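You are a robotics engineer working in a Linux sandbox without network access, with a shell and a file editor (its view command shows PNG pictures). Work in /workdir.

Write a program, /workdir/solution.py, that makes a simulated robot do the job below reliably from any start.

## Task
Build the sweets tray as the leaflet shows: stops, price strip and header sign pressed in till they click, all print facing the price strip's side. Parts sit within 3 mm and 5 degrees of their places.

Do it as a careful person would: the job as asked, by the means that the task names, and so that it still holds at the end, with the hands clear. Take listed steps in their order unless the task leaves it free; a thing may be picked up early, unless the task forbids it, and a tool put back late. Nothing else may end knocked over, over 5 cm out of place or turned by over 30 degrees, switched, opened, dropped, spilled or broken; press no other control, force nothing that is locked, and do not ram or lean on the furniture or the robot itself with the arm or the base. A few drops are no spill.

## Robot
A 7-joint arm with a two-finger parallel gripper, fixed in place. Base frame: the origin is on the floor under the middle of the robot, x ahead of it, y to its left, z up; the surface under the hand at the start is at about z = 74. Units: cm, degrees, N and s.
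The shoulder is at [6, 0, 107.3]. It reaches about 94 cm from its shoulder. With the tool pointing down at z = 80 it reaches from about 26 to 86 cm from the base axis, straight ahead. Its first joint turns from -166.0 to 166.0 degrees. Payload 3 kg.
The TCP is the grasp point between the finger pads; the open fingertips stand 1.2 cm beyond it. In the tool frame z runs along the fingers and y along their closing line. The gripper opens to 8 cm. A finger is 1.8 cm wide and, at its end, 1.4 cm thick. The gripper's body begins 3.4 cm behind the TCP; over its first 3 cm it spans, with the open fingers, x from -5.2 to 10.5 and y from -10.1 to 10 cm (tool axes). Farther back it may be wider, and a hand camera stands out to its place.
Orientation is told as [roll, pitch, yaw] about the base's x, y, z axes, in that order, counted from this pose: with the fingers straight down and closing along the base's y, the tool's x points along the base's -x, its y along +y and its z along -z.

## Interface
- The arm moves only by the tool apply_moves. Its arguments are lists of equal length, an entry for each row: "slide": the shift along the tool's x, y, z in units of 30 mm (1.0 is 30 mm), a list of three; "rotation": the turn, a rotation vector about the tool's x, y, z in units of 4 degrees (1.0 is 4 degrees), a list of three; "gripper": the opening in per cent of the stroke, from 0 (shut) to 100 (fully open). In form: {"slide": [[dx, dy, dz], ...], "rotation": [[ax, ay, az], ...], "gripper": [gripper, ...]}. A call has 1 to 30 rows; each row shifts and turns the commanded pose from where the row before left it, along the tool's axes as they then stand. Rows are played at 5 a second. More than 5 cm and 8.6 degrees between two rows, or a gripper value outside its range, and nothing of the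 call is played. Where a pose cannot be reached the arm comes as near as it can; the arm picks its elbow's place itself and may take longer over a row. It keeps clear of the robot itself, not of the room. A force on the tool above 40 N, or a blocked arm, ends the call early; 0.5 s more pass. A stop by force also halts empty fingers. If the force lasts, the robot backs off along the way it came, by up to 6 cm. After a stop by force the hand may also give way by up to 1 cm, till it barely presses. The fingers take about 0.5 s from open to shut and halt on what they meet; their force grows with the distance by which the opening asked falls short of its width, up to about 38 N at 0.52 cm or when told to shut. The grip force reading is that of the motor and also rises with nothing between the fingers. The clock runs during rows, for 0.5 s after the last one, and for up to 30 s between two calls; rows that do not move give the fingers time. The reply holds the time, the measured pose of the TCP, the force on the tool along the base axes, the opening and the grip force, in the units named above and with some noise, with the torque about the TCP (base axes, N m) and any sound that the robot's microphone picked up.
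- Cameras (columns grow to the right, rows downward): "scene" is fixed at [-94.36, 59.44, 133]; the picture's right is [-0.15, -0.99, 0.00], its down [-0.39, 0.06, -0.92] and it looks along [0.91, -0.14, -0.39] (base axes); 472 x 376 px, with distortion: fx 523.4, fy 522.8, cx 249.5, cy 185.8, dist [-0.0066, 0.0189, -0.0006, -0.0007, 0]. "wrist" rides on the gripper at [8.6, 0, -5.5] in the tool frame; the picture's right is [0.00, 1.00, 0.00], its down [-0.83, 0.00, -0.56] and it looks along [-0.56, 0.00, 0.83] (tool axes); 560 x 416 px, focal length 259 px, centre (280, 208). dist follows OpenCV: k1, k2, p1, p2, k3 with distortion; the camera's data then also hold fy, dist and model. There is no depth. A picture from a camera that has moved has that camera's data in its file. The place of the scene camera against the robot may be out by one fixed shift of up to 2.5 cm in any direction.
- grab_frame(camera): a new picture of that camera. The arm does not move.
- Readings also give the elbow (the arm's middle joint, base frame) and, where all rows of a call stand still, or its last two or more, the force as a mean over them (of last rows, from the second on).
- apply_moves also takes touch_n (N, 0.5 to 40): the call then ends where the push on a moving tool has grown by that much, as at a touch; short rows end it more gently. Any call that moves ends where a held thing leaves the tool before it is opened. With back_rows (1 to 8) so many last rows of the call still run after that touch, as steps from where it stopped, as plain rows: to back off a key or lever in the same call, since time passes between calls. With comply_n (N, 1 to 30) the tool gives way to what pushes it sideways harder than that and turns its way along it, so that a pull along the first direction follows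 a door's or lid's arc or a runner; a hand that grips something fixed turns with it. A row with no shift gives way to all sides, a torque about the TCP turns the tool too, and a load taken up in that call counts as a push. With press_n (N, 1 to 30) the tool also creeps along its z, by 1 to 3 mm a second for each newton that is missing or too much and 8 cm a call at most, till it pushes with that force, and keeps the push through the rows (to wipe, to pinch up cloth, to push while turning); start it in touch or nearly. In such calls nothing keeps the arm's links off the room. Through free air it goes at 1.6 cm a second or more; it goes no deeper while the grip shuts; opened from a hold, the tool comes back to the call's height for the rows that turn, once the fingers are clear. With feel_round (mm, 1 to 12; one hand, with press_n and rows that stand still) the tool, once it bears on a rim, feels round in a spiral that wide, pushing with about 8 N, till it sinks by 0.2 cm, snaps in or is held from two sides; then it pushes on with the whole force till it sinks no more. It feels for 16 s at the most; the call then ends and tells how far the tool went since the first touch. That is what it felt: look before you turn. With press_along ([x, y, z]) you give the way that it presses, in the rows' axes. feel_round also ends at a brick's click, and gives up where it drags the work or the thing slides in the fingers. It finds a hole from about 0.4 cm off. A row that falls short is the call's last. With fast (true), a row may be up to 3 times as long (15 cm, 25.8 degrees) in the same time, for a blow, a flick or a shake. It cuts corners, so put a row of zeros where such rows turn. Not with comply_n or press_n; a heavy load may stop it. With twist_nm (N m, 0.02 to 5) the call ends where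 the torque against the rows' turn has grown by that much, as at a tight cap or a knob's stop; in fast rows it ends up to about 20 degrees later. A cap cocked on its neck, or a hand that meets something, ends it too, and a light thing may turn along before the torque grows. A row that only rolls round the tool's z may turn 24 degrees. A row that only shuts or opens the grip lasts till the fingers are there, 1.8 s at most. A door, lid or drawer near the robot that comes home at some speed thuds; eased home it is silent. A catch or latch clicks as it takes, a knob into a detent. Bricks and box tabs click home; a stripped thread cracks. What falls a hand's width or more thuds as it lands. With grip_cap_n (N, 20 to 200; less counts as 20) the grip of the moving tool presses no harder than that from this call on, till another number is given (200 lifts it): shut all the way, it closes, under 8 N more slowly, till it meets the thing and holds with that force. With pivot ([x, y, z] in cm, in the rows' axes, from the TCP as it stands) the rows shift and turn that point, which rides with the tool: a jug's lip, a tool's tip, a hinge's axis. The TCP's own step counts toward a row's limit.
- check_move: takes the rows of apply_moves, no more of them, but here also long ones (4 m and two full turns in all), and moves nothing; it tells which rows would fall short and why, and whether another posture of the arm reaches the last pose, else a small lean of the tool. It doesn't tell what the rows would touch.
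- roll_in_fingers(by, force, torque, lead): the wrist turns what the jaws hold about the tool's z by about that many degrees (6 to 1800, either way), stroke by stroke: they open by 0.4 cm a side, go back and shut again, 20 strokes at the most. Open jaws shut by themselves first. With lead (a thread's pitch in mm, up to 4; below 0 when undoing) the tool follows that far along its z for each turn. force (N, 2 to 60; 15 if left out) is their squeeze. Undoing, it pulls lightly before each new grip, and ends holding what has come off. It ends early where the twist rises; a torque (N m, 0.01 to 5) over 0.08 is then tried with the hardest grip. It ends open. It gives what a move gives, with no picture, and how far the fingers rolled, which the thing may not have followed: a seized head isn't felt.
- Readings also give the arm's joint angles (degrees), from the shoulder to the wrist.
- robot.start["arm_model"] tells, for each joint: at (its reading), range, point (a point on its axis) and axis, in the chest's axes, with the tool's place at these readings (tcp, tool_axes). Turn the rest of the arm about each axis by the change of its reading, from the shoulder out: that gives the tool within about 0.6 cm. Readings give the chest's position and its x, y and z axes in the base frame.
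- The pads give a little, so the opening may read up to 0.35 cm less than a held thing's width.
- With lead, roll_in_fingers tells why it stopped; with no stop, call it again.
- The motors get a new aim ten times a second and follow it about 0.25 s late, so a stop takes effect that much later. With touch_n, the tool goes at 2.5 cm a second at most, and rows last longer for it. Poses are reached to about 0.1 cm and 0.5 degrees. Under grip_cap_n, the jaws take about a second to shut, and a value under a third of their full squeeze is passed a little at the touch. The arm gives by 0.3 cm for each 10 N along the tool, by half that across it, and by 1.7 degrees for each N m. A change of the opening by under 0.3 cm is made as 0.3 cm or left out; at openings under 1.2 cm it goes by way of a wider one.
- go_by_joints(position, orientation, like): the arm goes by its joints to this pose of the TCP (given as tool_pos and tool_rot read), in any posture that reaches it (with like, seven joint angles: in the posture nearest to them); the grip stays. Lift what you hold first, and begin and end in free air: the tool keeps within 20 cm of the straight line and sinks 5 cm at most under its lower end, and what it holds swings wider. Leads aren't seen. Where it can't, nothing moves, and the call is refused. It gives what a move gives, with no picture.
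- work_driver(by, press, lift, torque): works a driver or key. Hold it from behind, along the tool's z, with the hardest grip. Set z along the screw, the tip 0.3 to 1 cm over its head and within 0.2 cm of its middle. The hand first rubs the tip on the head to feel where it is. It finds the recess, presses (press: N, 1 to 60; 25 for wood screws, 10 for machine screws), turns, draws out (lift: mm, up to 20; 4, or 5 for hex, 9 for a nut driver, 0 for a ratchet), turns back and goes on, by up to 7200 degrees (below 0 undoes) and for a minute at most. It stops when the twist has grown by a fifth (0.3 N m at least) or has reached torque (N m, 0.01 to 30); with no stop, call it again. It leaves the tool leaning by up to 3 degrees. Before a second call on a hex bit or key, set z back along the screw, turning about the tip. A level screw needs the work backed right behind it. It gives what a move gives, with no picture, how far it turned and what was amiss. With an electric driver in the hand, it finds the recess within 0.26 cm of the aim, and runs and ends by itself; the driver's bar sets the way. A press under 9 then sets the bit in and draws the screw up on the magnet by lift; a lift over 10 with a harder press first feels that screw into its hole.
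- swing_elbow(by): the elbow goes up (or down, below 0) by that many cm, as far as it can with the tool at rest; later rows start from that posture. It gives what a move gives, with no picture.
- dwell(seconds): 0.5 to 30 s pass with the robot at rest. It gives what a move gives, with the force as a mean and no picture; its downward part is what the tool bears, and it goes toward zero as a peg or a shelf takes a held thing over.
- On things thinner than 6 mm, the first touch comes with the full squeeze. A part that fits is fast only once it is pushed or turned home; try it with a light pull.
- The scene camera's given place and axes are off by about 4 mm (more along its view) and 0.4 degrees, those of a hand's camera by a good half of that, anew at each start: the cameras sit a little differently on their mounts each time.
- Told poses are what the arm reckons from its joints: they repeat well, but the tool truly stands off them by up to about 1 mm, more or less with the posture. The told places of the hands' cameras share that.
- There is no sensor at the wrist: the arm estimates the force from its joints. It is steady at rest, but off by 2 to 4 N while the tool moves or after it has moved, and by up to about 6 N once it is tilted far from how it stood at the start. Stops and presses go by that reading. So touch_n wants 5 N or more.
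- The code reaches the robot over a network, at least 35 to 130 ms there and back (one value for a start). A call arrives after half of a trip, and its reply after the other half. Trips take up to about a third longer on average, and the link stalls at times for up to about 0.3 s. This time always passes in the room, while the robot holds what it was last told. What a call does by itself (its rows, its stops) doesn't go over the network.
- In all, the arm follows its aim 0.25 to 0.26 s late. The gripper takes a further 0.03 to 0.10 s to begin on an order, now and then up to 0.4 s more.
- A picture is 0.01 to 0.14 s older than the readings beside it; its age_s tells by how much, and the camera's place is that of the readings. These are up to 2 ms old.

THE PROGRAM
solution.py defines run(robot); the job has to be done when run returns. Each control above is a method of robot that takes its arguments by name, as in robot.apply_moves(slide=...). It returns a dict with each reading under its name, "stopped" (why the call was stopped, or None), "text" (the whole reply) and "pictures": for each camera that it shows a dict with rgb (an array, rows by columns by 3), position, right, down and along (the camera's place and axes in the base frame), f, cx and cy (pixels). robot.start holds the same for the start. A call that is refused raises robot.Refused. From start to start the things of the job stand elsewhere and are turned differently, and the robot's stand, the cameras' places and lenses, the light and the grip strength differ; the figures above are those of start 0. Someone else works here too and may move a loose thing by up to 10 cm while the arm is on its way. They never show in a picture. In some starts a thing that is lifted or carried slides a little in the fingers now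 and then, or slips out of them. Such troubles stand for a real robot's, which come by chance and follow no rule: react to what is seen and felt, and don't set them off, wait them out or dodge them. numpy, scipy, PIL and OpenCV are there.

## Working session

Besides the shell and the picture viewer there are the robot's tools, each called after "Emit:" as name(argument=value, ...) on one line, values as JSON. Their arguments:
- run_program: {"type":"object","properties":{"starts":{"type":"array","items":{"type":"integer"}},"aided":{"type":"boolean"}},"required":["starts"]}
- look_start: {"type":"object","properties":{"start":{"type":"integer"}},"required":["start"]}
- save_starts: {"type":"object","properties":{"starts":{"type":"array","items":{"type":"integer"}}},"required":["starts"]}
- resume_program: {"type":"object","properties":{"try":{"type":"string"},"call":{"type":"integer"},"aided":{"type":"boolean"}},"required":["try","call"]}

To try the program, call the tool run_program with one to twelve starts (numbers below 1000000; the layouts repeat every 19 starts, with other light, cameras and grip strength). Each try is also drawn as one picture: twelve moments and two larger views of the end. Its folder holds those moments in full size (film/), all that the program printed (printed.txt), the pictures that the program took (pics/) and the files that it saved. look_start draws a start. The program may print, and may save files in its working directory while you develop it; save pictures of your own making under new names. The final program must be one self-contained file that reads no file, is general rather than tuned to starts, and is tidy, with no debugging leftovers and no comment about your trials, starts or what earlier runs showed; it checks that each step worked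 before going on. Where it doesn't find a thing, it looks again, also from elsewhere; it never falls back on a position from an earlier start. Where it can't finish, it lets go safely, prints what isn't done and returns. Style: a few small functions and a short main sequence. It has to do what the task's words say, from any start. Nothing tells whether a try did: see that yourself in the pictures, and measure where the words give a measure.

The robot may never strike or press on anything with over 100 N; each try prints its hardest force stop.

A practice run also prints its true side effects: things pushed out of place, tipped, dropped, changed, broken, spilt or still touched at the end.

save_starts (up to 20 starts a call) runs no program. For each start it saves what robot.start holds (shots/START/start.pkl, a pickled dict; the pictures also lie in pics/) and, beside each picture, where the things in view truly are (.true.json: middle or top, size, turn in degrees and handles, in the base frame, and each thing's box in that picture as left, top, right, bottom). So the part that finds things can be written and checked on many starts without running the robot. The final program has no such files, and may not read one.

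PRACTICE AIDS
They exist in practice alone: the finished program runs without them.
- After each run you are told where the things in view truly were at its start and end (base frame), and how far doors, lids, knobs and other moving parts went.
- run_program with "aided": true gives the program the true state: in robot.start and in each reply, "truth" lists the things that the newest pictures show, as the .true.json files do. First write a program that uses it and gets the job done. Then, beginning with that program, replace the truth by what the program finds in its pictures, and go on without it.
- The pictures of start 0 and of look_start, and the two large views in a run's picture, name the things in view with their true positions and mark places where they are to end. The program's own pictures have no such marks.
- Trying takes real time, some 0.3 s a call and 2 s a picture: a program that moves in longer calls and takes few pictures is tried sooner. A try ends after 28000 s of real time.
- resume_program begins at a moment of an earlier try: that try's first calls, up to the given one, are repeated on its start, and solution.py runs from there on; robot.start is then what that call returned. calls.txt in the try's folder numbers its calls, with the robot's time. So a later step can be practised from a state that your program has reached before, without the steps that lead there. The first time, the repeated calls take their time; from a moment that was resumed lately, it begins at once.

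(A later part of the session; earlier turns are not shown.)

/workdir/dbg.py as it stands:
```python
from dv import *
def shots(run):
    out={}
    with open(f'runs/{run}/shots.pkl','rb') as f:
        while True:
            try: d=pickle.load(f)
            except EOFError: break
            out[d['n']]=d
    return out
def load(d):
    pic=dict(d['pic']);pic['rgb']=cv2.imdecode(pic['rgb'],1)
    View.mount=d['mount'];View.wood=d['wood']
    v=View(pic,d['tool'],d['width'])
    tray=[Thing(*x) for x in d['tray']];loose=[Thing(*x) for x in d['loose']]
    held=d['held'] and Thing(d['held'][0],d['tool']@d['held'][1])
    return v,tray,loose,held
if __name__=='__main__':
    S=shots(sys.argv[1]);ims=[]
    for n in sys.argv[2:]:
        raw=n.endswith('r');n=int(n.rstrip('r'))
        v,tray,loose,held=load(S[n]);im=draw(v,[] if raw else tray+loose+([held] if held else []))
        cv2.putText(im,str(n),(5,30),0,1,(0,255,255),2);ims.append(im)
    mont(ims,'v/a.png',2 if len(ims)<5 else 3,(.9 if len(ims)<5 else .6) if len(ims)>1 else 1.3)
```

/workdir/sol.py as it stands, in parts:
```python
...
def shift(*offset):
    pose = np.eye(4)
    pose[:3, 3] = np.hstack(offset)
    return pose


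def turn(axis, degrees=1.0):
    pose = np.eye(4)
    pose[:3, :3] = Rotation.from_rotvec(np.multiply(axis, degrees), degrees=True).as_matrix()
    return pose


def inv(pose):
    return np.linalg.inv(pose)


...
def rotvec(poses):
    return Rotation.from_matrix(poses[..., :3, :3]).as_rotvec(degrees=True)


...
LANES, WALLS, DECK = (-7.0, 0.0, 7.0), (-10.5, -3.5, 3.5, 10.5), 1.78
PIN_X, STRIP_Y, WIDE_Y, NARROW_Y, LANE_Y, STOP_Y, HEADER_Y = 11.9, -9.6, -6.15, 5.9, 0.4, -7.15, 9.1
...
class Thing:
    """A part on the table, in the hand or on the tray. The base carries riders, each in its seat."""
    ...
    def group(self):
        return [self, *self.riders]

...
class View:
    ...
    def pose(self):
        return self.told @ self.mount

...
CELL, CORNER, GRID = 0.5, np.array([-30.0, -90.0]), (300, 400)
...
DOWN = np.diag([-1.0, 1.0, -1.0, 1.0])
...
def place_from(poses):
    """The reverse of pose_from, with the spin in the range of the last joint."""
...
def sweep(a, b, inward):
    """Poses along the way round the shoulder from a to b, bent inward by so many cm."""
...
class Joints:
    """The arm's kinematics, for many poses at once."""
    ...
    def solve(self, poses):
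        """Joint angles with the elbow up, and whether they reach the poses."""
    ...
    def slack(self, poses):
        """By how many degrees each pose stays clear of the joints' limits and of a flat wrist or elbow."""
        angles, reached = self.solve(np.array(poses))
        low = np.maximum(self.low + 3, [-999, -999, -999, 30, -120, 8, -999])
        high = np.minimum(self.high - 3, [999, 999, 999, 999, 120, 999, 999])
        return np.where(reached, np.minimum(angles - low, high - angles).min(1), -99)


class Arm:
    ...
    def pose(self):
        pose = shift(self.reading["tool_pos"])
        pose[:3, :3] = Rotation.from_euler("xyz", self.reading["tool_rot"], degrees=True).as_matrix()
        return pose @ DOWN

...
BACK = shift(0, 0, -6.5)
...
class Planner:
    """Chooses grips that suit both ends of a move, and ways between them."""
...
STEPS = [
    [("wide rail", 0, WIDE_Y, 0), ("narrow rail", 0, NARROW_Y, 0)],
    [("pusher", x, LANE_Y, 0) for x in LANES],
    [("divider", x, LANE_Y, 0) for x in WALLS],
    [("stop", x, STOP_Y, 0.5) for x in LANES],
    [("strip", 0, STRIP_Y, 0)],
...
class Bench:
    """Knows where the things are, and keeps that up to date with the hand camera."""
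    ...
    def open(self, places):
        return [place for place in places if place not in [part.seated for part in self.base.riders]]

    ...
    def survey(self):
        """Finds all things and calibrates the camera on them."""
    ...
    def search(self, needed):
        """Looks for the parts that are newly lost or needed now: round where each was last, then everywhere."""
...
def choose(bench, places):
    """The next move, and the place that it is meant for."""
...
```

View /workdir/v/a.png

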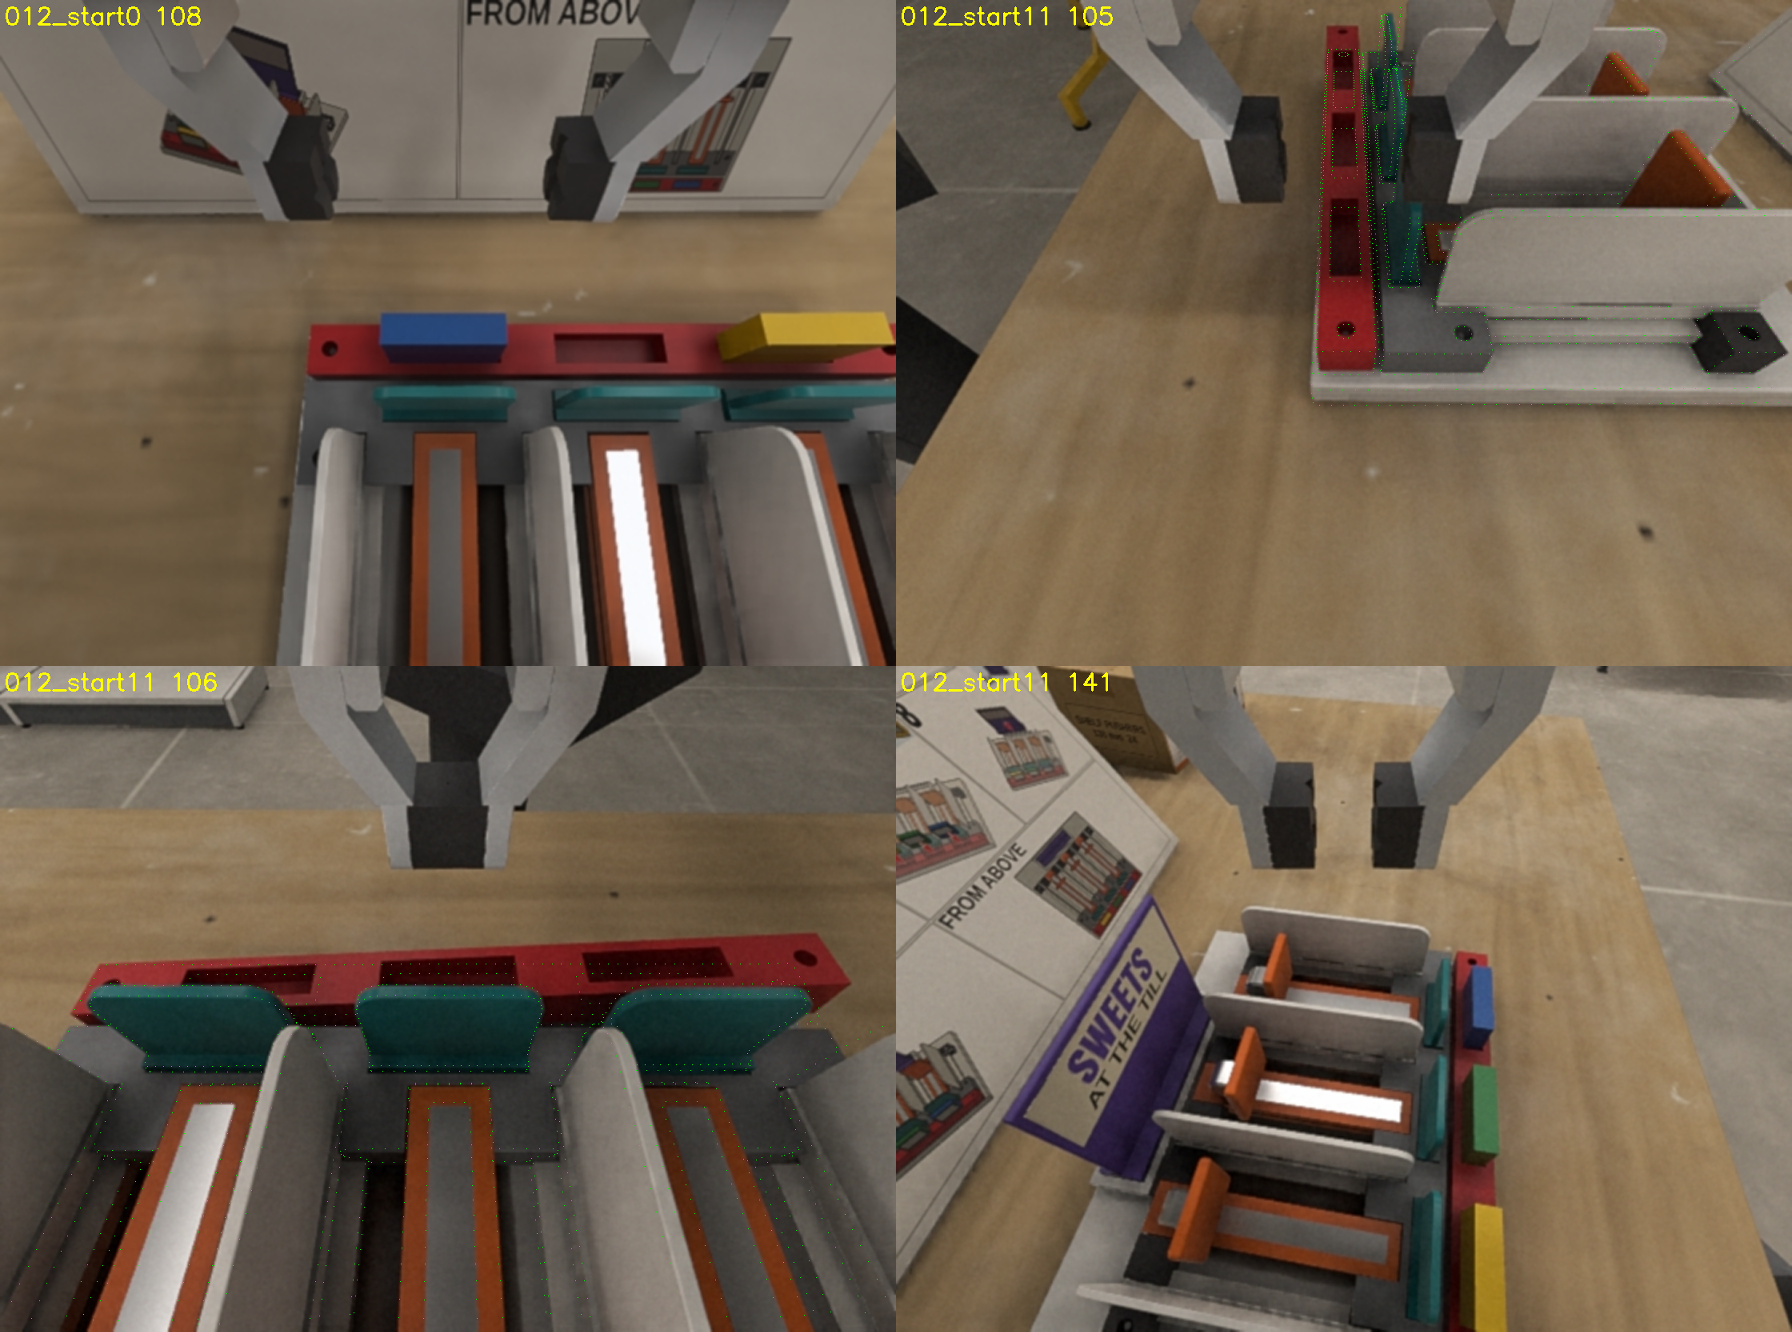

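```bash
cd /workdir && export OMP_NUM_THREADS=1; cat x_settle.py | head -30; cat > t6.py <<'E'
from dbg import *
for s in (0,4,11,14,15,18):
    S=shots(f'012_start{s}')
    for n,d in S.items():
        if d['held'] and d['held'][0] in('strip','wide rail','narrow rail') and n+1 in S:
            base=d['tray'][0][1];y={'strip':STRIP_Y,'wide rail':WIDE_Y,'narrow rail':NARROW_Y}[d['held'][0]]
            p=inv(base@shift(0,y,DECK))@d['tool']@d['held'][1]
            nb=S[n+1]['tray'][0][1];nh=S[n+1]['held']
            o=inv(base)@nb
            r=rotvec(p if p[0,0]>0 else p@turn(Z,180))
            print(s,n,d['held'][0],p[:3,3],r,'| base upd',o[:2,3],rotvec(o)[2].round(2),'hold upd',nh and rotvec(inv(d['held'][1])@nh[1]))
E
python t6.py
```

```text
def run(robot):
    arm = Arm(robot)
    def err(tag, g): print(tag, np.round(offset(g, arm.pose, g), 3).tolist(), arm.reading['t'])
    def raw(rows):
        arm.reading = robot.apply_moves(slide=[list(r[:3]) for r in rows], rotation=[list(r[3:]) for r in rows], gripper=[100] * len(rows))
    for pl in ([30, 55, 90, 0, 0, 60], [70, 70, 86, 0, 0, -80], [10, 45, 84, 20, 0, 0]):
        g = pose_from(pl)
        arm.follow(sweep(arm.pose, g)); err('arrive', g)
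        for k in range(3): raw([[0] * 6]); err('  zero', g)
        if pl[0] == 70:
            print(arm.reading['joint angles']); arm.reading = robot.swing_elbow(by=20); err('  swing', g); print(arm.reading['joint angles'], arm.reading['text'].split('\n')[12:])
        for k in range(4): arm.play([g]); err('  fix', g)
        raw([[0] * 6]); err('  zero', g)
        g = shift(0, 0, -5) @ g
        arm.go(g, .5, touch_n=7); err('  down', g)
        for k in range(2): raw([[0] * 6]); err('  zero', g)
        raw([[.05 / 3, 0, 0, 0, 0, 0]]); err('  x+.05', g)
        raw([[.05 / 3, 0, 0, 0, 0, 0]]); err('  x+.05', g)
        raw([[0, .05 / 3, 0, 0, 0, 0]]); err('  y+.05', g)
        raw([[0, .05 / 3, 0, 0, 0, 0]]); err('  y+.05', g)
0 19 wide rail [0.09 0.09 3.82] [-0.01 -0.18  0.3 ] | base upd [-0.07  0.02] -0.1 hold upd [-0.04 -0.19  0.2 ]
0 20 wide rail [ 0.04 -0.05  2.32] [-0.34  0.13 -0.01] | base upd [-0.01  0.01] -0.03 hold upd None
0 24 narrow rail [-0.06  0.06  3.76] [0.19 0.02 0.4 ] | base upd [ 0.06 -0.09] 0.09 hold upd [-0.04  0.35  0.09]
0 25 narrow rail [ 0.06 -0.04  2.28] [-0.25  0.17 -0.2 ] | base upd [-0.04  0.  ] 0.13 hold upd None
0 95 strip [-0.11  0.13  6.5 ] [ 0.29  0.02 -0.24] | base upd [0. 0.] -0.0 hold upd [-0.04  0.09  0.08]
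0 96 strip [-0.03 -0.08  2.38] [-0.38 -0.07  0.24] | base upd [0. 0.] -0.0 hold upd None
4 19 wide rail [0.06 0.02 3.72] [-0.34  0.01 -0.39] | base upd [ 0.04 -0.01] -0.05 hold upd [ 0.01 -0.07 -0.23]
4 20 wide rail [-0.01 -0.    2.32] [0.07 0.23 0.43] | base upd [0.01 0.04] -0.0 hold upd None
4 24 narrow rail [0.12 0.02 3.78] [ 0.16 -0.1  -0.5 ] | base upd [-0.04  0.01] 0.11 hold upd [-0.    0.37 -0.25]
4 25 narrow rail [0.09 0.   2.3 ] [-0.24  0.08  0.14] | base upd [ 0.01 -0.01] 0.08 hold upd None
4 105 strip [-0.06 -0.06  6.82] [ 0.06 -0.19 -0.21] | base upd [0. 0.] 0.0 hold upd [-0.03  0.    0.2 ]
4 106 strip [0.01 0.14 2.26] [0.09 0.01 0.49] | base upd [0. 0.] 0.0 hold upd None
11 19 wide rail [-0.03  0.01  3.82] [-0.05 -0.11 -0.15] | base upd [-0.05  0.04] 0.02 hold upd [-0.04  0.08 -0.07]
11 20 wide rail [0.05 0.04 2.28] [-0.08 -0.03  0.26] | base upd [-0. -0.] 0.03 hold upd None
11 24 narrow rail [-0.   -0.04  3.72] [ 0.05 -0.09  0.11] | base upd [ 0.07 -0.05] -0.1 hold upd [-0.02  0.32  0.05]
11 25 narrow rail [0.01 0.06 2.35] [ 0.13  0.13 -0.23] | base upd [-0.04 -0.02] 0.01 hold upd None
11 103 strip [0.09 0.1  6.54] [0.45 0.21 0.15] | base upd [-0.01 -0.  ] 0.05 hold upd [ 0.05 -0.01  0.33]
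11 104 strip [0.   0.06 2.31] [-0.09 -0.19 -0.16] | base upd [ 0.01 -0.16] 0.78 hold upd None
14 19 wide rail [ 0.01 -0.02  3.78] [ 0.04 -0.03  0.05] | base upd [-0.06  0.06] 0.52 hold upd [-0.07 -0.11  0.26]
14 20 wide rail [-0.05  0.05  2.26] [-0.12 -0.04 -0.18] | base upd [-0.09 -0.14] -0.72 hold upd None
14 24 narrow rail [0.13 0.04 3.88] [ 0.05  0.11 -0.36] | base upd [-0.15 -0.18] 0.13 hold upd [-0.09  0.09 -0.18]
14 25 narrow rail [-0.02 -0.09  2.24] [-0.04  0.21 -0.17] | base upd [-0.02  0.03] 0.05 hold upd None
14 113 strip [ 0.09 -0.19  6.65] [-0.05 -0.09  0.25] | base upd [0. 0.] 0.0 hold upd [ 0.   -0.    0.06]
14 114 strip [0.02 0.09 2.25] [-0.25  0.02 -0.19] | base upd [0. 0.] 0.0 hold upd None
15 28 wide rail [-0.08 -0.04  3.77] [ 0.28 -0.2  -0.2 ] | base upd [0.04 0.05] -0.01 hold upd [-0.08 -0.2  -0.02]
15 29 wide rail [-0.    0.02  2.29] [-0.2   0.1   0.39] | base upd [ 0.04 -0.02] 0.16 hold upd None
15 33 narrow rail [-0.01 -0.07  3.87] [-0.02  0.15 -0.22] | base upd [ 0.03 -0.05] 0.17 hold upd [ 0.05 -0.44  0.21]
15 34 narrow rail [-0.04  0.09  2.2 ] [0.13 0.28 0.32] | base upd [-0.01 -0.  ] 0.05 hold upd None
15 108 strip [-0.05  0.11  6.53] [-0.02  0.05  0.14] | base upd [-0.  0.] 0.0 hold upd [ 0.06 -0.03 -0.28]
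15 109 strip [ 0.02 -0.02  2.29] [-0.09  0.09 -0.15] | base upd [-0.  0.] 0.0 hold upd None
18 19 wide rail [-0.09  0.01  3.81] [ 0.05 -0.4   0.19] | base upd [-0.02  0.04] 0.32 hold upd [-0.22  0.01  0.15]
18 20 wide rail [ 0.02 -0.03  2.35] [0.11 0.01 0.04] | base upd [-0.11 -0.04] -0.25 hold upd None
18 24 narrow rail [-0.07 -0.08  3.76] [0.14 0.1  0.37] | base upd [0.05 0.01] 0.17 hold upd [ 0.05 -0.26 -0.02]
18 25 narrow rail [-0.01 -0.    2.3 ] [-0.29  0.07  0.17] | base upd [-0.    0.01] 0.05 hold upd None
18 99 strip [-0.04 -0.19  6.63] [ 0.45 -0.01 -0.13] | base upd [-0.  0.] -0.0 hold upd [-0.02 -0.04  0.07]
18 100 strip [ 0.02 -0.04  2.22] [-0.36  0.15 -0.06] | base upd [-0.  0.] -0.0 hold upd None
```

```bash
cd /workdir && export OMP_NUM_THREADS=1; grep " base " runs/012_start11/track.txt | awk '{printf "%s:%s|%s,%s,%s|%s,%s  ", $1,$3,$4,$5,$6,$7,$8}'; echo; echo; grep " base " runs/012_start14/track.txt | awk '{printf "%s:%s|%s,%s,%s|%s,%s  ", $1,$3,$4,$5,$6,$7,$8}'; cat > t7.py <<'E'
from dbg import *
S=shots('012_start11');M=[]
for n,d in S.items():
    v=load(d)[0];M.append(inv(d['tool'])@v.told)
D=np.array([np.r_[(inv(M[0])@m)[:3,3],rotvec(inv(M[0])@m)] for m in M]);D-=np.median(D,0)
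np.set_printoptions(precision=3)
print();print(D.std(0),np.abs(D).max(0));print(D[100:110])
E
python t7.py; cat runs/012_start11/pics/0[0-1]?_wrist.json | head -30; ls runs/*/printed.txt | head -0; grep -l "arrive" runs/*/printed.txt
```

```text
19:1|0.22,0.99,0.88|0.07,0.0  20:1|0.19,0.98,0.88|0.03,0.0  21:0|0.63,0.96,0.93|0.09,0.1  22:0|0.35,0.93,0.90|0.07,0.0  24:1|0.54,0.90,0.92|0.12,0.1  25:1|0.47,0.90,0.89|0.12,0.1  26:0|0.60,0.89,0.90|0.10,0.1  29:1|0.52,0.91,0.86|0.07,0.2  30:1|0.52,0.88,0.88|0.07,0.2  31:0|0.67,0.91,0.86|0.09,0.0  34:1|0.48,0.78,0.90|0.12,0.1  35:1|0.45,0.78,0.88|0.11,0.0  36:0|0.65,0.86,0.87|0.09,0.0  39:1|0.37,0.70,0.90|0.11,0.1  40:1|0.36,0.73,0.88|0.10,0.0  41:0|0.48,0.82,0.85|0.09,0.0  44:1|0.52,0.86,0.85|0.04,0.2  45:1|0.38,0.80,0.89|0.08,0.2  46:0|0.54,0.78,0.86|0.08,0.1  49:1|0.63,0.85,0.84|0.09,0.2  50:1|0.47,0.76,0.84|0.08,0.2  51:0|0.64,0.79,0.83|0.06,0.2  54:1|0.58,0.84,0.81|0.09,0.2  55:1|0.44,0.73,0.84|0.06,0.2  56:0|0.60,0.78,0.82|0.07,0.2  59:1|0.26,0.84,0.82|0.11,0.1  60:1|0.26,0.81,0.83|0.07,0.1  61:0|0.38,0.82,0.84|0.10,0.1  72:1|0.25,0.75,0.84|0.04,0.1  73:1|0.19,0.63,0.78|0.05,0.1  74:0|0.34,0.76,0.84|0.02,0.0  85:1|0.19,0.86,0.86|0.05,0.0  86:1|0.12,0.76,0.86|0.04,0.0  98:1|0.23,0.87,0.78|0.07,0.1  99:1|0.16,0.83,0.81|0.07,0.1  100:0|0.33,0.82,0.79|0.05,0.2  103:1|0.15,0.92,0.83|0.06,0.1  104:1|0.10,0.94,0.69|0.17,0.8  105:0|0.27,0.87,0.55|0.10,0.4  106:1|0.13,0.80,0.76|0.15,0.4  107:1|0.12,0.83,0.75|0.09,0.1  108:1|0.12,0.77,0.77|0.07,0.1  115:1|0.13,0.82,0.82|0.09,0.2  116:1|0.09,0.75,0.83|0.08,0.1  120:1|0.16,0.81,0.76|0.09,0.2  121:1|0.14,0.84,0.73|0.07,0.3  133:1|0.14,0.84,0.86|0.12,0.3  134:1|0.11,0.82,0.86|0.06,0.3  138:1|0.28,0.69,0.82|0.09,0.2  139:1|0.30,0.66,0.83|0.08,0.2  140:0|0.35,0.70,0.83|0.09,0.2  144:0|0.30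,0.75,0.79|0.07,0.1  

19:1|0.11,0.98,0.88|0.09,0.5  20:1|0.13,0.99,0.88|0.17,0.7  21:0|0.51,0.97,0.91|0.11,0.1  22:0|0.35,0.80,0.90|0.21,0.1  24:1|0.25,0.95,0.90|0.23,0.2  25:1|0.20,0.95,0.90|0.04,0.1  26:0|0.38,0.94,0.92|0.04,0.1  29:1|0.51,0.90,0.92|0.20,0.1  30:1|0.52,0.91,0.92|0.02,0.1  31:0|0.66,0.89,0.90|0.02,0.1  34:1|0.46,0.77,0.92|0.03,0.1  35:1|0.44,0.74,0.91|0.04,0.1  36:0|0.63,0.84,0.89|0.04,0.0  39:1|0.49,0.86,0.84|0.13,0.2  40:1|0.48,0.80,0.87|0.04,0.1  41:0|0.57,0.85,0.88|0.04,0.1  44:1|0.53,0.86,0.87|0.08,0.2  45:1|0.40,0.84,0.90|0.05,0.2  46:0|0.55,0.85,0.87|0.06,0.1  49:1|0.40,0.87,0.85|0.17,0.2  50:1|0.29,0.75,0.85|0.07,0.3  51:0|0.43,0.83,0.85|0.04,0.3  54:1|0.57,0.80,0.82|0.11,0.2  55:1|0.43,0.78,0.86|0.07,0.2  56:0|0.59,0.77,0.85|0.06,0.1  59:1|0.24,0.84,0.82|0.10,0.1  60:1|0.17,0.67,0.88|0.05,0.1  61:0|0.28,0.76,0.82|0.07,0.1  68:1|0.18,0.85,0.85|0.13,0.1  69:1|0.12,0.78,0.88|0.06,0.1  81:1|0.19,0.85,0.84|0.13,0.2  82:1|0.12,0.78,0.87|0.12,0.1  108:1|0.24,0.85,0.88|0.09,0.1  109:1|0.15,0.84,0.88|0.10,0.1  110:0|0.33,0.90,0.87|0.07,0.1  116:1|0.21,0.77,0.85|0.13,0.2  119:1|0.19,0.89,0.87|0.04,0.1  120:1|0.15,0.89,0.85|0.04,0.1  124:1|0.20,0.89,0.87|0.06,0.1  125:1|0.18,0.87,0.85|0.06,0.2  129:1|0.15,0.78,0.87|0.09,0.1  130:1|0.11,0.79,0.83|0.10,0.1  134:1|0.27,0.64,0.84|0.10,0.2  135:1|0.29,0.64,0.84|0.07,0.1  136:0|0.35,0.69,0.83|0.04,0.0  140:0|0.30,0.77,0.80|0.07,0.1  
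[0.039 0.038 0.027 0.062 0.058 0.05 ] [0.084 0.124 0.116 0.175 0.15  0.111]
[[-0.051 -0.022 -0.009  0.046 -0.053 -0.002]
 [-0.054 -0.013 -0.015  0.079 -0.02   0.023]
 [ 0.06  -0.04  -0.023 -0.087 -0.009  0.023]
 [ 0.025 -0.021 -0.008  0.039  0.119  0.064]
 [ 0.034 -0.015 -0.023  0.054  0.043  0.001]
 [ 0.011  0.041  0.046 -0.123 -0.002  0.041]
 [ 0.009  0.045  0.029 -0.064  0.074 -0.024]
 [ 0.026  0.069  0.017 -0.049  0.003  0.006]
 [ 0.03   0.028  0.019 -0.107 -0.009  0.009]
 [ 0.024 -0.041 -0.035 -0.02   0.085 -0.023]]
{"position": [1.66, 52.81, 107.55], "right": [-0.003, 1.0, 0.0023], "down": [0.8281, 0.0011, 0.5605], "along": [0.5605, 0.0037, -0.8281], "f": 258.7, "cx": 280.0, "cy": 208.0, "age_s": 0.05}{"position": [8.32, 27.32, 117.54], "right": [-0.996, 0.0893, -0.0029], "down": [0.0721, 0.8233, 0.563], "along": [0.0527, 0.5605, -0.8265], "f": 258.7, "cx": 280.0, "cy": 208.0, "age_s": 0.052}{"position": [19.88, 23.73, 117.49], "right": [-0.8704, 0.4925, 0.0026], "down": [0.4102, 0.7218, 0.5574], "along": [0.2727, 0.4861, -0.8303], "f": 258.7, "cx": 280.0, "cy": 208.0, "age_s": 0.029}{"position": [28.32, 15.7, 117.53], "right": [-0.57, 0.8217, -0.0006], "down": [0.6792, 0.4716, 0.5624], "along": [0.4624, 0.3202, -0.8269], "f": 258.7, "cx": 280.0, "cy": 208.0, "age_s": 0.033}{"position": [33.05, 4.76, 117.5], "right": [-0.1733, 0.9849, 0.0009], "down": [0.8142, 0.1427, 0.5627], "along": [0.554, 0.0983, -0.8267], "f": 258.7, "cx": 280.0, "cy": 208.0, "age_s": 0.026}{"position": [32.45, -7.15, 117.54], "right": [0.2524, 0.9676, -0.0036], "down": [0.7998, -0.2064, 0.5637], "along": [0.5447, -0.1452, -0.826], "f": 258.7, "cx": 280.0, "cy": 208.0, "age_s": 0.024}runs/010_start8/printed.txt
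```

```bash
cd /workdir && grep -v '^ *$' runs/010_start8/printed.txt | cut -c1-150 | head -70; python - <<'E'
import pickle
s=pickle.load(open('shots/1/start.pkl','rb'));print(s.keys());print(s['text'][:900])
E
```

```text
arrive [0.0, -0.009, 0.05, -0.0, -0.3, -0.1] 4.0
  zero [0.0, -0.009, 0.04, -0.0, -0.3, -0.1] 4.8
  zero [0.0, -0.009, 0.04, -0.0, -0.3, -0.1] 5.5
  zero [0.0, -0.009, 0.04, -0.0, -0.3, -0.1] 6.3
  fix [-0.02, 0.001, 0.04, 0.1, 0.4, -0.1] 7.1
  fix [0.02, 0.011, -0.06, -0.0, -0.3, -0.1] 7.9
  fix [-0.02, 0.021, 0.03, -0.3, 0.099, 0.4] 8.7
  fix [-0.02, 0.041, 0.04, 0.1, 0.4, -0.1] 9.4
  zero [-0.02, 0.031, 0.03, 0.1, 0.4, -0.1] 10.2
  down [0.04, -0.039, -0.06, -0.1, -0.3, -0.1] 13.6
  zero [0.04, -0.039, -0.06, -0.1, -0.3, -0.1] 14.4
  zero [0.04, -0.039, -0.06, -0.1, -0.3, -0.1] 15.2
  x+.05 [0.04, -0.039, -0.06, -0.1, -0.3, -0.1] 15.9
  x+.05 [0.08, 0.011, -0.08, -0.0, -0.3, -0.1] 16.7
  y+.05 [0.08, 0.021, -0.07, -0.1, -0.3, -0.1] 17.5
  y+.05 [0.08, 0.021, -0.07, -0.1, -0.3, -0.1] 18.3
arrive [-0.028, -0.054, 0.13, 0.0, -0.3, 0.1] 22.5
  zero [-0.028, -0.054, 0.13, 0.0, -0.2, 0.1] 23.3
  zero [-0.028, -0.054, 0.13, 0.0, -0.2, 0.1] 24.1
  zero [-0.028, -0.054, 0.13, 0.0, -0.2, 0.1] 24.9
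[76.8, 41.1, -8.1, 90.6, 6.8, 48.7, 76.2]
  swing [-0.028, -0.054, 0.13, 0.0, -0.2, 0.1] 25.8
[76.8, 41.1, -8.1, 90.6, 6.8, 48.7, 76.2] []
  fix [0.065, 0.071, 0.01, -0.0, -0.2, 0.0] 26.5
  fix [-0.005, -0.038, -0.06, -0.2, 0.2, 0.0] 27.3
  fix [-0.053, -0.02, 0.01, -0.1, -0.1, 0.1] 28.1
  fix [0.084, 0.007, 0.04, -0.0, -0.2, 0.0] 28.9
  zero [0.072, -0.001, 0.04, -0.0, -0.2, 0.0] 29.7
  down [-0.033, 0.038, -0.03, 0.2, 0.2, -0.0] 33.1
  zero [-0.033, 0.038, -0.05, 0.2, 0.2, -0.0] 33.8
  zero [-0.033, 0.038, -0.05, 0.2, 0.2, -0.0] 34.6
  x+.05 [-0.033, 0.038, -0.05, 0.2, 0.2, -0.0] 35.4
  x+.05 [0.12, -0.02, -0.05, 0.1, 0.2, -0.0] 36.2
  y+.05 [0.055, 0.073, -0.02, 0.2, 0.2, -0.0] 37.0
  y+.05 [0.055, 0.073, -0.05, 0.2, 0.2, -0.0] 37.8
arrive [-0.219, 0.075, 0.101, -0.168, 0.2, -0.188] 42.5
  zero [-0.217, 0.085, 0.111, -0.168, 0.2, -0.188] 43.3
  zero [-0.217, 0.085, 0.111, -0.168, 0.2, -0.188] 44.1
  zero [-0.217, 0.085, 0.111, -0.168, 0.2, -0.188] 44.9
  fix [0.044, -0.029, 0.027, -0.168, 0.2, -0.188] 45.7
  fix [-0.04, 0.029, 0.004, 0.369, -0.2, 0.188] 46.4
  fix [-0.003, -0.024, -0.01, 0.369, -0.2, 0.188] 47.2
  fix [0.006, 0.005, 0.03, -0.168, 0.2, -0.188] 48.0
  zero [0.017, 0.017, 0.036, -0.168, 0.2, -0.188] 48.8
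  down [-0.0, 0.017, -0.011, -0.534, -0.1, -0.094] 52.2
  zero [-0.0, 0.017, -0.011, -0.534, -0.1, -0.094] 53.0
  zero [-0.0, 0.017, -0.011, -0.534, -0.1, -0.094] 53.7
  x+.05 [-0.0, 0.017, -0.011, -0.534, -0.1, -0.094] 54.5
  x+.05 [0.047, 0.096, -0.017, -0.534, -0.1, -0.094] 55.3
  y+.05 [0.04, 0.084, -0.014, -0.534, -0.1, -0.094] 56.1
  y+.05 [0.049, 0.086, -0.018, -0.534, -0.1, -0.094] 56.9
dict_keys(['stopped', 'text', 't', 'tool_pos', 'tool_rot', 'contact_force', 'moment', 'width', 'grip_force', 'joint angles', 'elbow', 'chest position', 'chest axes', 'pictures', 'arm_model'])
t: 0.0
tool_pos: [52.76, 1.21, 99.18]
tool_rot: [0.0, 0.0, 0.0]
contact_force: [0.0, 0.0, 0.0]
moment: [0.0, 0.0, 0.0]
width: 7.99
grip_force: 0.2
joint angles: [1.0, -7.5, 0.4, 139.9, 0.1, 47.5, 1.4]
elbow: [10.09, 0.11, 139.71]
chest position: [0.01, -0.02, 107.29]
chest axes: [[1.0, 0.0004, 0.0], [-0.0004, 1.0, 0.0], [0.0, 0.0, 1.0]]
```

```bash
cd /workdir && export OMP_NUM_THREADS=1; cat >> dbg.py <<'E'
E
cat > st.py <<'E'
from dbg import *
class R:
    start=pickle.load(open('shots/1/start.pkl','rb'))
PL=Planner(Joints(R.start));sol.Planner=lambda j:PL
def bench_at(d):
    v,tray,loose,held=load(d)
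    b=Bench(R);b.lost=[Thing(*x) for x in d['lost']];b.loose=loose;b.base=tray[0]
    for t,s,p in zip(tray[1:],d['seats'],d['places']): b.base.riders[t]=s;t.seated=p;t.clicked=True
    b.table=np.unpackbits(d['table']).reshape(GRID)>0
    b.held=held or None
    if held: b.hold=d['held'][1];b.first_hold=d['first']
    r=Rotation.from_matrix((d['tool']@DOWN)[:3,:3]).as_euler('xyz',degrees=True)
    b.arm.reading=dict(R.start,tool_pos=d['tool'][:3,3],tool_rot=r,width=d['width'])
    return b,v
E
cat > t8.py <<'E'
from st import *
b,v=bench_at(shots('012_start3')[91])
m,place=choose(b,b.open(STEPS[3]));g=PL.grips['stop'];goal=m.thing.pose@g.poses[m.grip]@BACK
print(place_from(b.arm.pose),place_from(goal))
t=sweep(b.arm.pose,goal,0);t[1:-1,2,3]=87
print(PL.joints.slack(t));print(PL.joints.solve(t)[0][::3]);print(PL.joints.low,PL.joints.high)
E
python t8.py
```

```text
[ 72.76  66.76  82.2   -1.59   1.28 152.33] [ 71.15  70.6   81.08 -30.29  14.87 153.85]
[ 35.69  43.35  46.54  49.76  49.5   49.02  48.6   47.5   43.82  39.83  35.46  30.55  24.83  17.67   6.24 -99.   -99.  ]
[[  72.47   40.18    0.09   97.74    1.77   43.69 -153.84]
 [  71.47   39.18    0.21   90.16    4.26   57.76 -155.93]
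 [  70.42   44.01    0.32   80.94    6.26   67.73 -157.4 ]
 [  69.38   50.07    0.41   69.83    7.97   78.38 -158.21]
 [  68.34   58.44    0.49   54.83    9.6    90.62 -158.28]
 [  67.     69.03    1.38   36.04   10.74  104.06 -157.27]]
[-164.  -99. -164.    6. -164.  -33. -209.] [164.  99. 164. 174. 164. 179. 119.]
```

```bash
cd /workdir && cat > stats.py <<'E'
import re,sys,glob,numpy as np,collections
np.set_printoptions(precision=2,suppress=True,linewidth=200)
C=collections.defaultdict(list);H=collections.defaultdict(list);L=collections.defaultdict(list)
for f in sum((glob.glob(f'runs/{a}*/printed.txt') for a in sys.argv[1:]),[]):
    cur=None
    for l in open(f):
        A=[np.array(x.replace(',',' ').split(),float) for x in re.findall(r'\[([-\d\. ,e]+)\]',l[12:])]
        m=re.search(r'MOVE (.*?) \[',l)
        if m: cur=m.group(1).split()[-1]
        m=re.search(r'check (.*?) \[',l)
        if m: C[m.group(1).split()[-1]].append(np.r_[np.linalg.norm(A[0][:3]),np.linalg.norm(A[0][3:]),A[1]])
        if 'in hand' in l and 'SLID' not in l: H[cur].append(np.r_[np.linalg.norm(A[0][:3]),np.linalg.norm(A[0][3:]),A[1]])
        m=re.search(r'inserted left (\S+)',l)
        if m: L[cur].append(float(m.group(1)))
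for name,D in (('check',C),('hand',H)):
    for k,v in D.items():
        v=np.array(v);print(name,k,len(v),'dist',np.sort(v[:,0])[-3:],'ang',np.sort(v[:,1])[-2:],'paint',np.sort(v[:,3])[:3],'edges',np.sort(v[:,4])[:4],np.median(v[:,4]))
for k,v in L.items(): print('left',k,len(v),np.sort(v)[:2],np.sort(v)[-3:])
E
python stats.py 012; cat runs/012*/track.txt | awk '$3==1 && $2!="base"' | sort -k6,6n | head -12;  cat runs/012*/track.txt | awk '$3==0' | sort -k6,6n | head -12; cat runs/012*/track.txt | sort -k8,8nr | head -12
```

```text
check rail 32 dist [0.08 0.09 0.09] ang [0.19 0.22] paint [0.8  0.81 0.81] edges [0.73 0.75 0.75 0.76] 0.93
check pusher 47 dist [0.09 0.09 0.12] ang [0.43 0.49] paint [0.85 0.85 0.85] edges [0.78 0.79 0.8  0.8 ] 0.85
check divider 60 dist [0.12 0.13 0.14] ang [0.45 0.45] paint [0.4  0.4  0.44] edges [0.59 0.65 0.69 0.7 ] 0.82
check stop 41 dist [0.13 0.17 0.18] ang [0.56 0.64] paint [0.84 0.88 0.88] edges [0.55 0.55 0.57 0.58] 0.79
check strip 13 dist [0.13 0.16 0.2 ] ang [0.52 0.6 ] paint [0.71 0.72 0.74] edges [0.37 0.78 0.8  0.86] 0.9
check tag 36 dist [0.09 0.09 0.13] ang [0.64 0.9 ] paint [0.33 0.38 0.49] edges [0.81 0.82 0.82 0.84] 0.88
check header 12 dist [0.18 0.2  0.25] ang [0.29 0.3 ] paint [0.85 0.85 0.85] edges [0.37 0.42 0.43 0.45] 0.76
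hand rail 40 dist [0.13 0.14 0.14] ang [0.55 0.56] paint [0.67 0.69 0.69] edges [0.89 0.92 0.92 0.93] 0.97
hand pusher 57 dist [0.11 0.13 0.16] ang [0.57 0.59] paint [0.86 0.87 0.87] edges [0.86 0.86 0.86 0.86] 0.89
hand divider 70 dist [0.12 0.12 0.14] ang [0.88 0.89] paint [0.49 0.49 0.5 ] edges [0.62 0.63 0.65 0.66] 0.83
hand stop 81 dist [0.13 0.13 0.16] ang [1.67 3.44] paint [0.36 0.37 0.37] edges [0.31 0.72 0.75 0.77] 0.91
hand strip 12 dist [0.08 0.09 0.1 ] ang [0.32 0.33] paint [0.93 0.93 0.94] edges [0.96 0.97 0.98 0.98] 0.99
hand tag 37 dist [0.15 0.17 0.18] ang [0.87 1.34] paint [0.81 0.87 0.88] edges [0.64 0.67 0.67 0.67] 0.7
hand header 14 dist [0.09 0.12 0.13] ang [0.31 0.38] paint [0.78 0.78 0.79] edges [0.81 0.83 0.84 0.86] 0.9299999999999999
left rail 20 [-0.06 -0.01] [0.05 0.06 0.06]
left pusher 29 [-0.04 -0.03] [0.05 0.05 0.06]
left divider 36 [-0.21 -0.16] [0.1  0.1  0.14]
left stop 23 [0.07 0.08] [0.17 0.18 0.19]
left strip 6 [-0.18 -0.15] [-0.15 -0.12 -0.12]
left tag 18 [-0.03 -0.02] [0.16 0.17 0.19]
left header 6 [0.3 0.3] [0.32 0.32 0.35]
37 pusher 1 0.45 0.39 0.11 0.21 0.1 err [-6.2 -3.9  0. ] tilt 0/0
41 pusher 1 0.73 0.23 0.13 0.32 2.5 err [-2.  -5.7  0. ] tilt 0/0
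17 wide_rail 1 0.73 0.47 0.19 0.37 0.3 err [1.1 2.7 0. ] tilt 0/0
97 stop 1 0.59 0.77 0.33 0.20 3.4 err [-0.5  0.   0. ] tilt 98/97
89 stop 1 0.71 0.70 0.49 0.07 0.8 err [0. 0. 0.] tilt 0/0
56 divider 1 0.65 0.74 0.56 0.05 0.1 err [0. 0. 0.] tilt 0/0
48 divider 1 0.59 0.67 0.57 0.02 0.1 err [0. 0. 0.] tilt 0/0
110 green_tag 1 0.88 0.89 0.65 0.06 0.6 err [0. 0. 0.] tilt 0/0
128 header 1 0.96 0.91 0.66 0.04 0.1 
53 divider 1 0.69 0.58 0.66 0.07 0.0 err [0. 0. 0.] tilt 0/0
51 divider 1 0.76 0.97 0.67 0.08 0.7 err [0.2 0.  0. ] tilt 0/0
53 divider 1 0.62 0.57 0.68 0.03 0.1 err [ 0.  -0.1  0. ] tilt 0/0
74 stop 0 0.28 0.97 0.43 0.05 1.6 err [-0.1  0.1  0. ] tilt 98/97
22 yellow_tag 0 0.26 0.80 0.53 0.10 0.2 err [ 0.  -0.1  0. ] tilt 0/0
41 blue_tag 0 0.27 0.82 0.54 0.06 1.0 err [0. 0. 0.] tilt 0/0
105 base 0 0.27 0.87 0.55 0.10 0.4 err [-0.1 -0.2  0.3] tilt 0/0
103 header 0 0.40 0.92 0.61 0.03 0.0 
30 stop 0 0.25 0.93 0.61 0.01 0.1 err [ 0.  -0.1  0. ] tilt 98/97
101 header 0 0.40 0.92 0.63 0.11 0.1 
102 header 0 0.31 0.93 0.64 0.06 0.1 
31 divider 0 0.34 0.89 0.65 0.04 0.4 err [0. 0. 0.] tilt 0/0
17 pusher 0 0.32 0.97 0.66 0.07 0.5 err [0.1 0.  0. ] tilt 0/0
43 stop 0 0.26 0.86 0.66 0.08 2.2 err [ 0.1  0.1 -0.1] tilt 98/97
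46 header 0 0.77 0.89 0.66 0.06 0.2 
91 stop 1 0.55 0.97 0.98 0.44 6.2 err [0. 0. 0.] tilt 98/97
88 stop 1 0.73 0.65 0.68 0.13 5.5 err [0. 0. 0.] tilt 0/0
55 blue_tag 0 0.37 0.82 0.85 0.22 4.0 err [0.1 0.  0. ] tilt 0/0
97 stop 1 0.59 0.77 0.33 0.20 3.4 err [-0.5  0.   0. ] tilt 98/97
47 stop 0 0.64 0.89 0.85 0.16 3.0 err [-0.1  0.   0. ] tilt 98/97
81 green_tag 0 0.26 0.96 0.82 0.12 3.0 err [-0.1  0.   0. ] tilt 0/0
82 green_tag 0 0.42 0.97 0.83 0.13 2.8 err [0. 0. 0.] tilt 0/0
85 blue_tag 0 0.44 0.95 0.98 0.35 2.7 err [ 0.  -0.1  0. ] tilt 0/0
41 pusher 1 0.73 0.23 0.13 0.32 2.5 err [-2.  -5.7  0. ] tilt 0/0
43 stop 0 0.26 0.86 0.66 0.08 2.2 err [ 0.1  0.1 -0.1] tilt 98/97
85 strip 0 0.27 0.72 0.74 0.17 2.1 
41 blue_tag 0 0.85 0.88 0.83 0.13 2.0 err [ 0.1 -0.1  0. ] tilt 0/0
```

```bash
cd /workdir && grep -h "check header" runs/012*/printed.txt | cut -c1-120; grep -h -A3 "MOVE header" runs/012_start0/printed.txt | cut -c1-150; awk '/MOVE header/{p=1} p' runs/012_start0/printed.txt | grep -E "inserted|press"| cut -c1-150; python - <<'E'
import pickle
st,out=pickle.load(open('runs/007_start0/survey.pkl','rb'));print(out[0].keys(), out[0].get('text'))
E
cat t3.py
```

```text
[  816 p126]   check header [-0.02  0.01  0.01  0.03  0.   -0.16] [2.36 0.88 0.48] [2.35 0.87 0.48]
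[  831 p130]   check header [-0.04 -0.    0.15  0.15 -0.03 -0.13] [2.65 0.88 0.78] [2.22 0.58 0.64]
[  971 p140]   check header [-0.01  0.01  0.02  0.    0.01 -0.29] [2.26 0.89 0.37] [2.22 0.85 0.37]
[ 1021 p152]   check header [ 0.05  0.06  0.16 -0.1   0.02  0.03] [2.77 0.89 0.87] [2.39 0.62 0.78]
[  887 p136]   check header [-0.02 -0.04  0.02  0.01  0.01 -0.24] [2.28 0.85 0.43] [2.37 0.94 0.43]
[  934 p148]   check header [-0.03 -0.01  0.2  -0.05  0.04  0.02] [2.75 0.89 0.86] [2.25 0.64 0.63]
[  858 p131]   check header [ 0.   -0.    0.02  0.06  0.    0.23] [2.6  0.85 0.76] [2.61 0.89 0.72]
[  874 p135]   check header [ 0.03 -0.    0.18 -0.13 -0.01  0.27] [2.64 0.88 0.76] [2.2  0.6  0.61]
[  856 p130]   check header [-0.05 -0.    0.02  0.03  0.    0.18] [2.3  0.85 0.45] [2.26 0.81 0.45]
[  887 p138]   check header [-0.01  0.02  0.18 -0.1   0.01  0.15] [2.73 0.89 0.84] [2.35 0.6  0.75]
[  929 p140]   check header [-0.04 -0.03  0.02  0.01  0.01 -0.02] [2.26 0.85 0.42] [2.23 0.82 0.42]
[  947 p144]   check header [ 0.03 -0.08  0.23 -0.    0.01  0.19] [2.71 0.88 0.83] [2.36 0.59 0.78]
[  775 p121] MOVE header [ 61.6  38.5  79.2 -34.8  -0.    0.    1. ] cost 3.6 grip [0.  0.  9.4] 0.42 lean 0 skew (0, 0) ('header', 0, 9.1, 0)
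[  775 p121] travel [ 35.  68.  90.   0.   0. -69.] top 17.3 end 0.0
[  794 p123]   gripped 0.37 0.42 38.0 [-0.5, 0.6, -0.3] [ 0.04  0.01 -0.06 -0.08  0.29  0.22]
[  795 p123] travel [56. 52. 89. -0. -0. 79.] top 18.9 end 3.6
[  810 p125]   inserted left 0.32 False [-1.2, 0.6, 7.2] []
[  812 p125]   press 22 -0.11 [-0.1, 1.2, -0.8] ['heard: snap', "stopped in row 10: the force on the tool changed by as much as was asked; the command
dict_keys(['stopped', 'text', 'taken', 'truth', 'pictures', 'reading', 'name', 'pose']) taken
from dbg import *
def cases(runs):
    for run in runs:
        S=shots(run);anchor=None
        for n in sorted(S):
            d=S[n]
            if not d['held']: anchor=None;continue
            first=anchor is None
            if first: anchor=d['held'][1];k=0
            k+=1
            if k>2: continue
            v,tray,loose,held=load(d)
            if len(tray)>13 and run<'012': pass
            yield run,n,k,v,tray+loose,held,d['tool'],anchor,d
if __name__=='__main__':
    R={}
    for run,n,k,v,scene,held,tool,anchor,d in cases(['011_start2','011_start7','011_start8','011_start9','011_start12']):
        f=fit(held,tool@anchor,[v],scene,IN_HAND,REACHES[2:],tool)
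        g=[fit(held,shift(0,0,dz)@tool@anchor,[v],scene,IN_HAND,REACHES[2:],tool) for dz in (.3,.5,.9)]
        o=offset(tool@anchor,f.pose,tool)[[0,1,2,4]]
        R.setdefault((held.kind,round(d['width']),k),[]).append(np.r_[f.score,f.paint,f.edges,o,[x.edges for x in g],[x.score for x in g],[(x.pose-f.pose)[2,3] for x in g]])
    for k,a in sorted(R.items()):
        a=np.array(a);print(k,len(a));print('  med',np.median(a,0));print('  min',a.min(0));print('  max',a.max(0))
```

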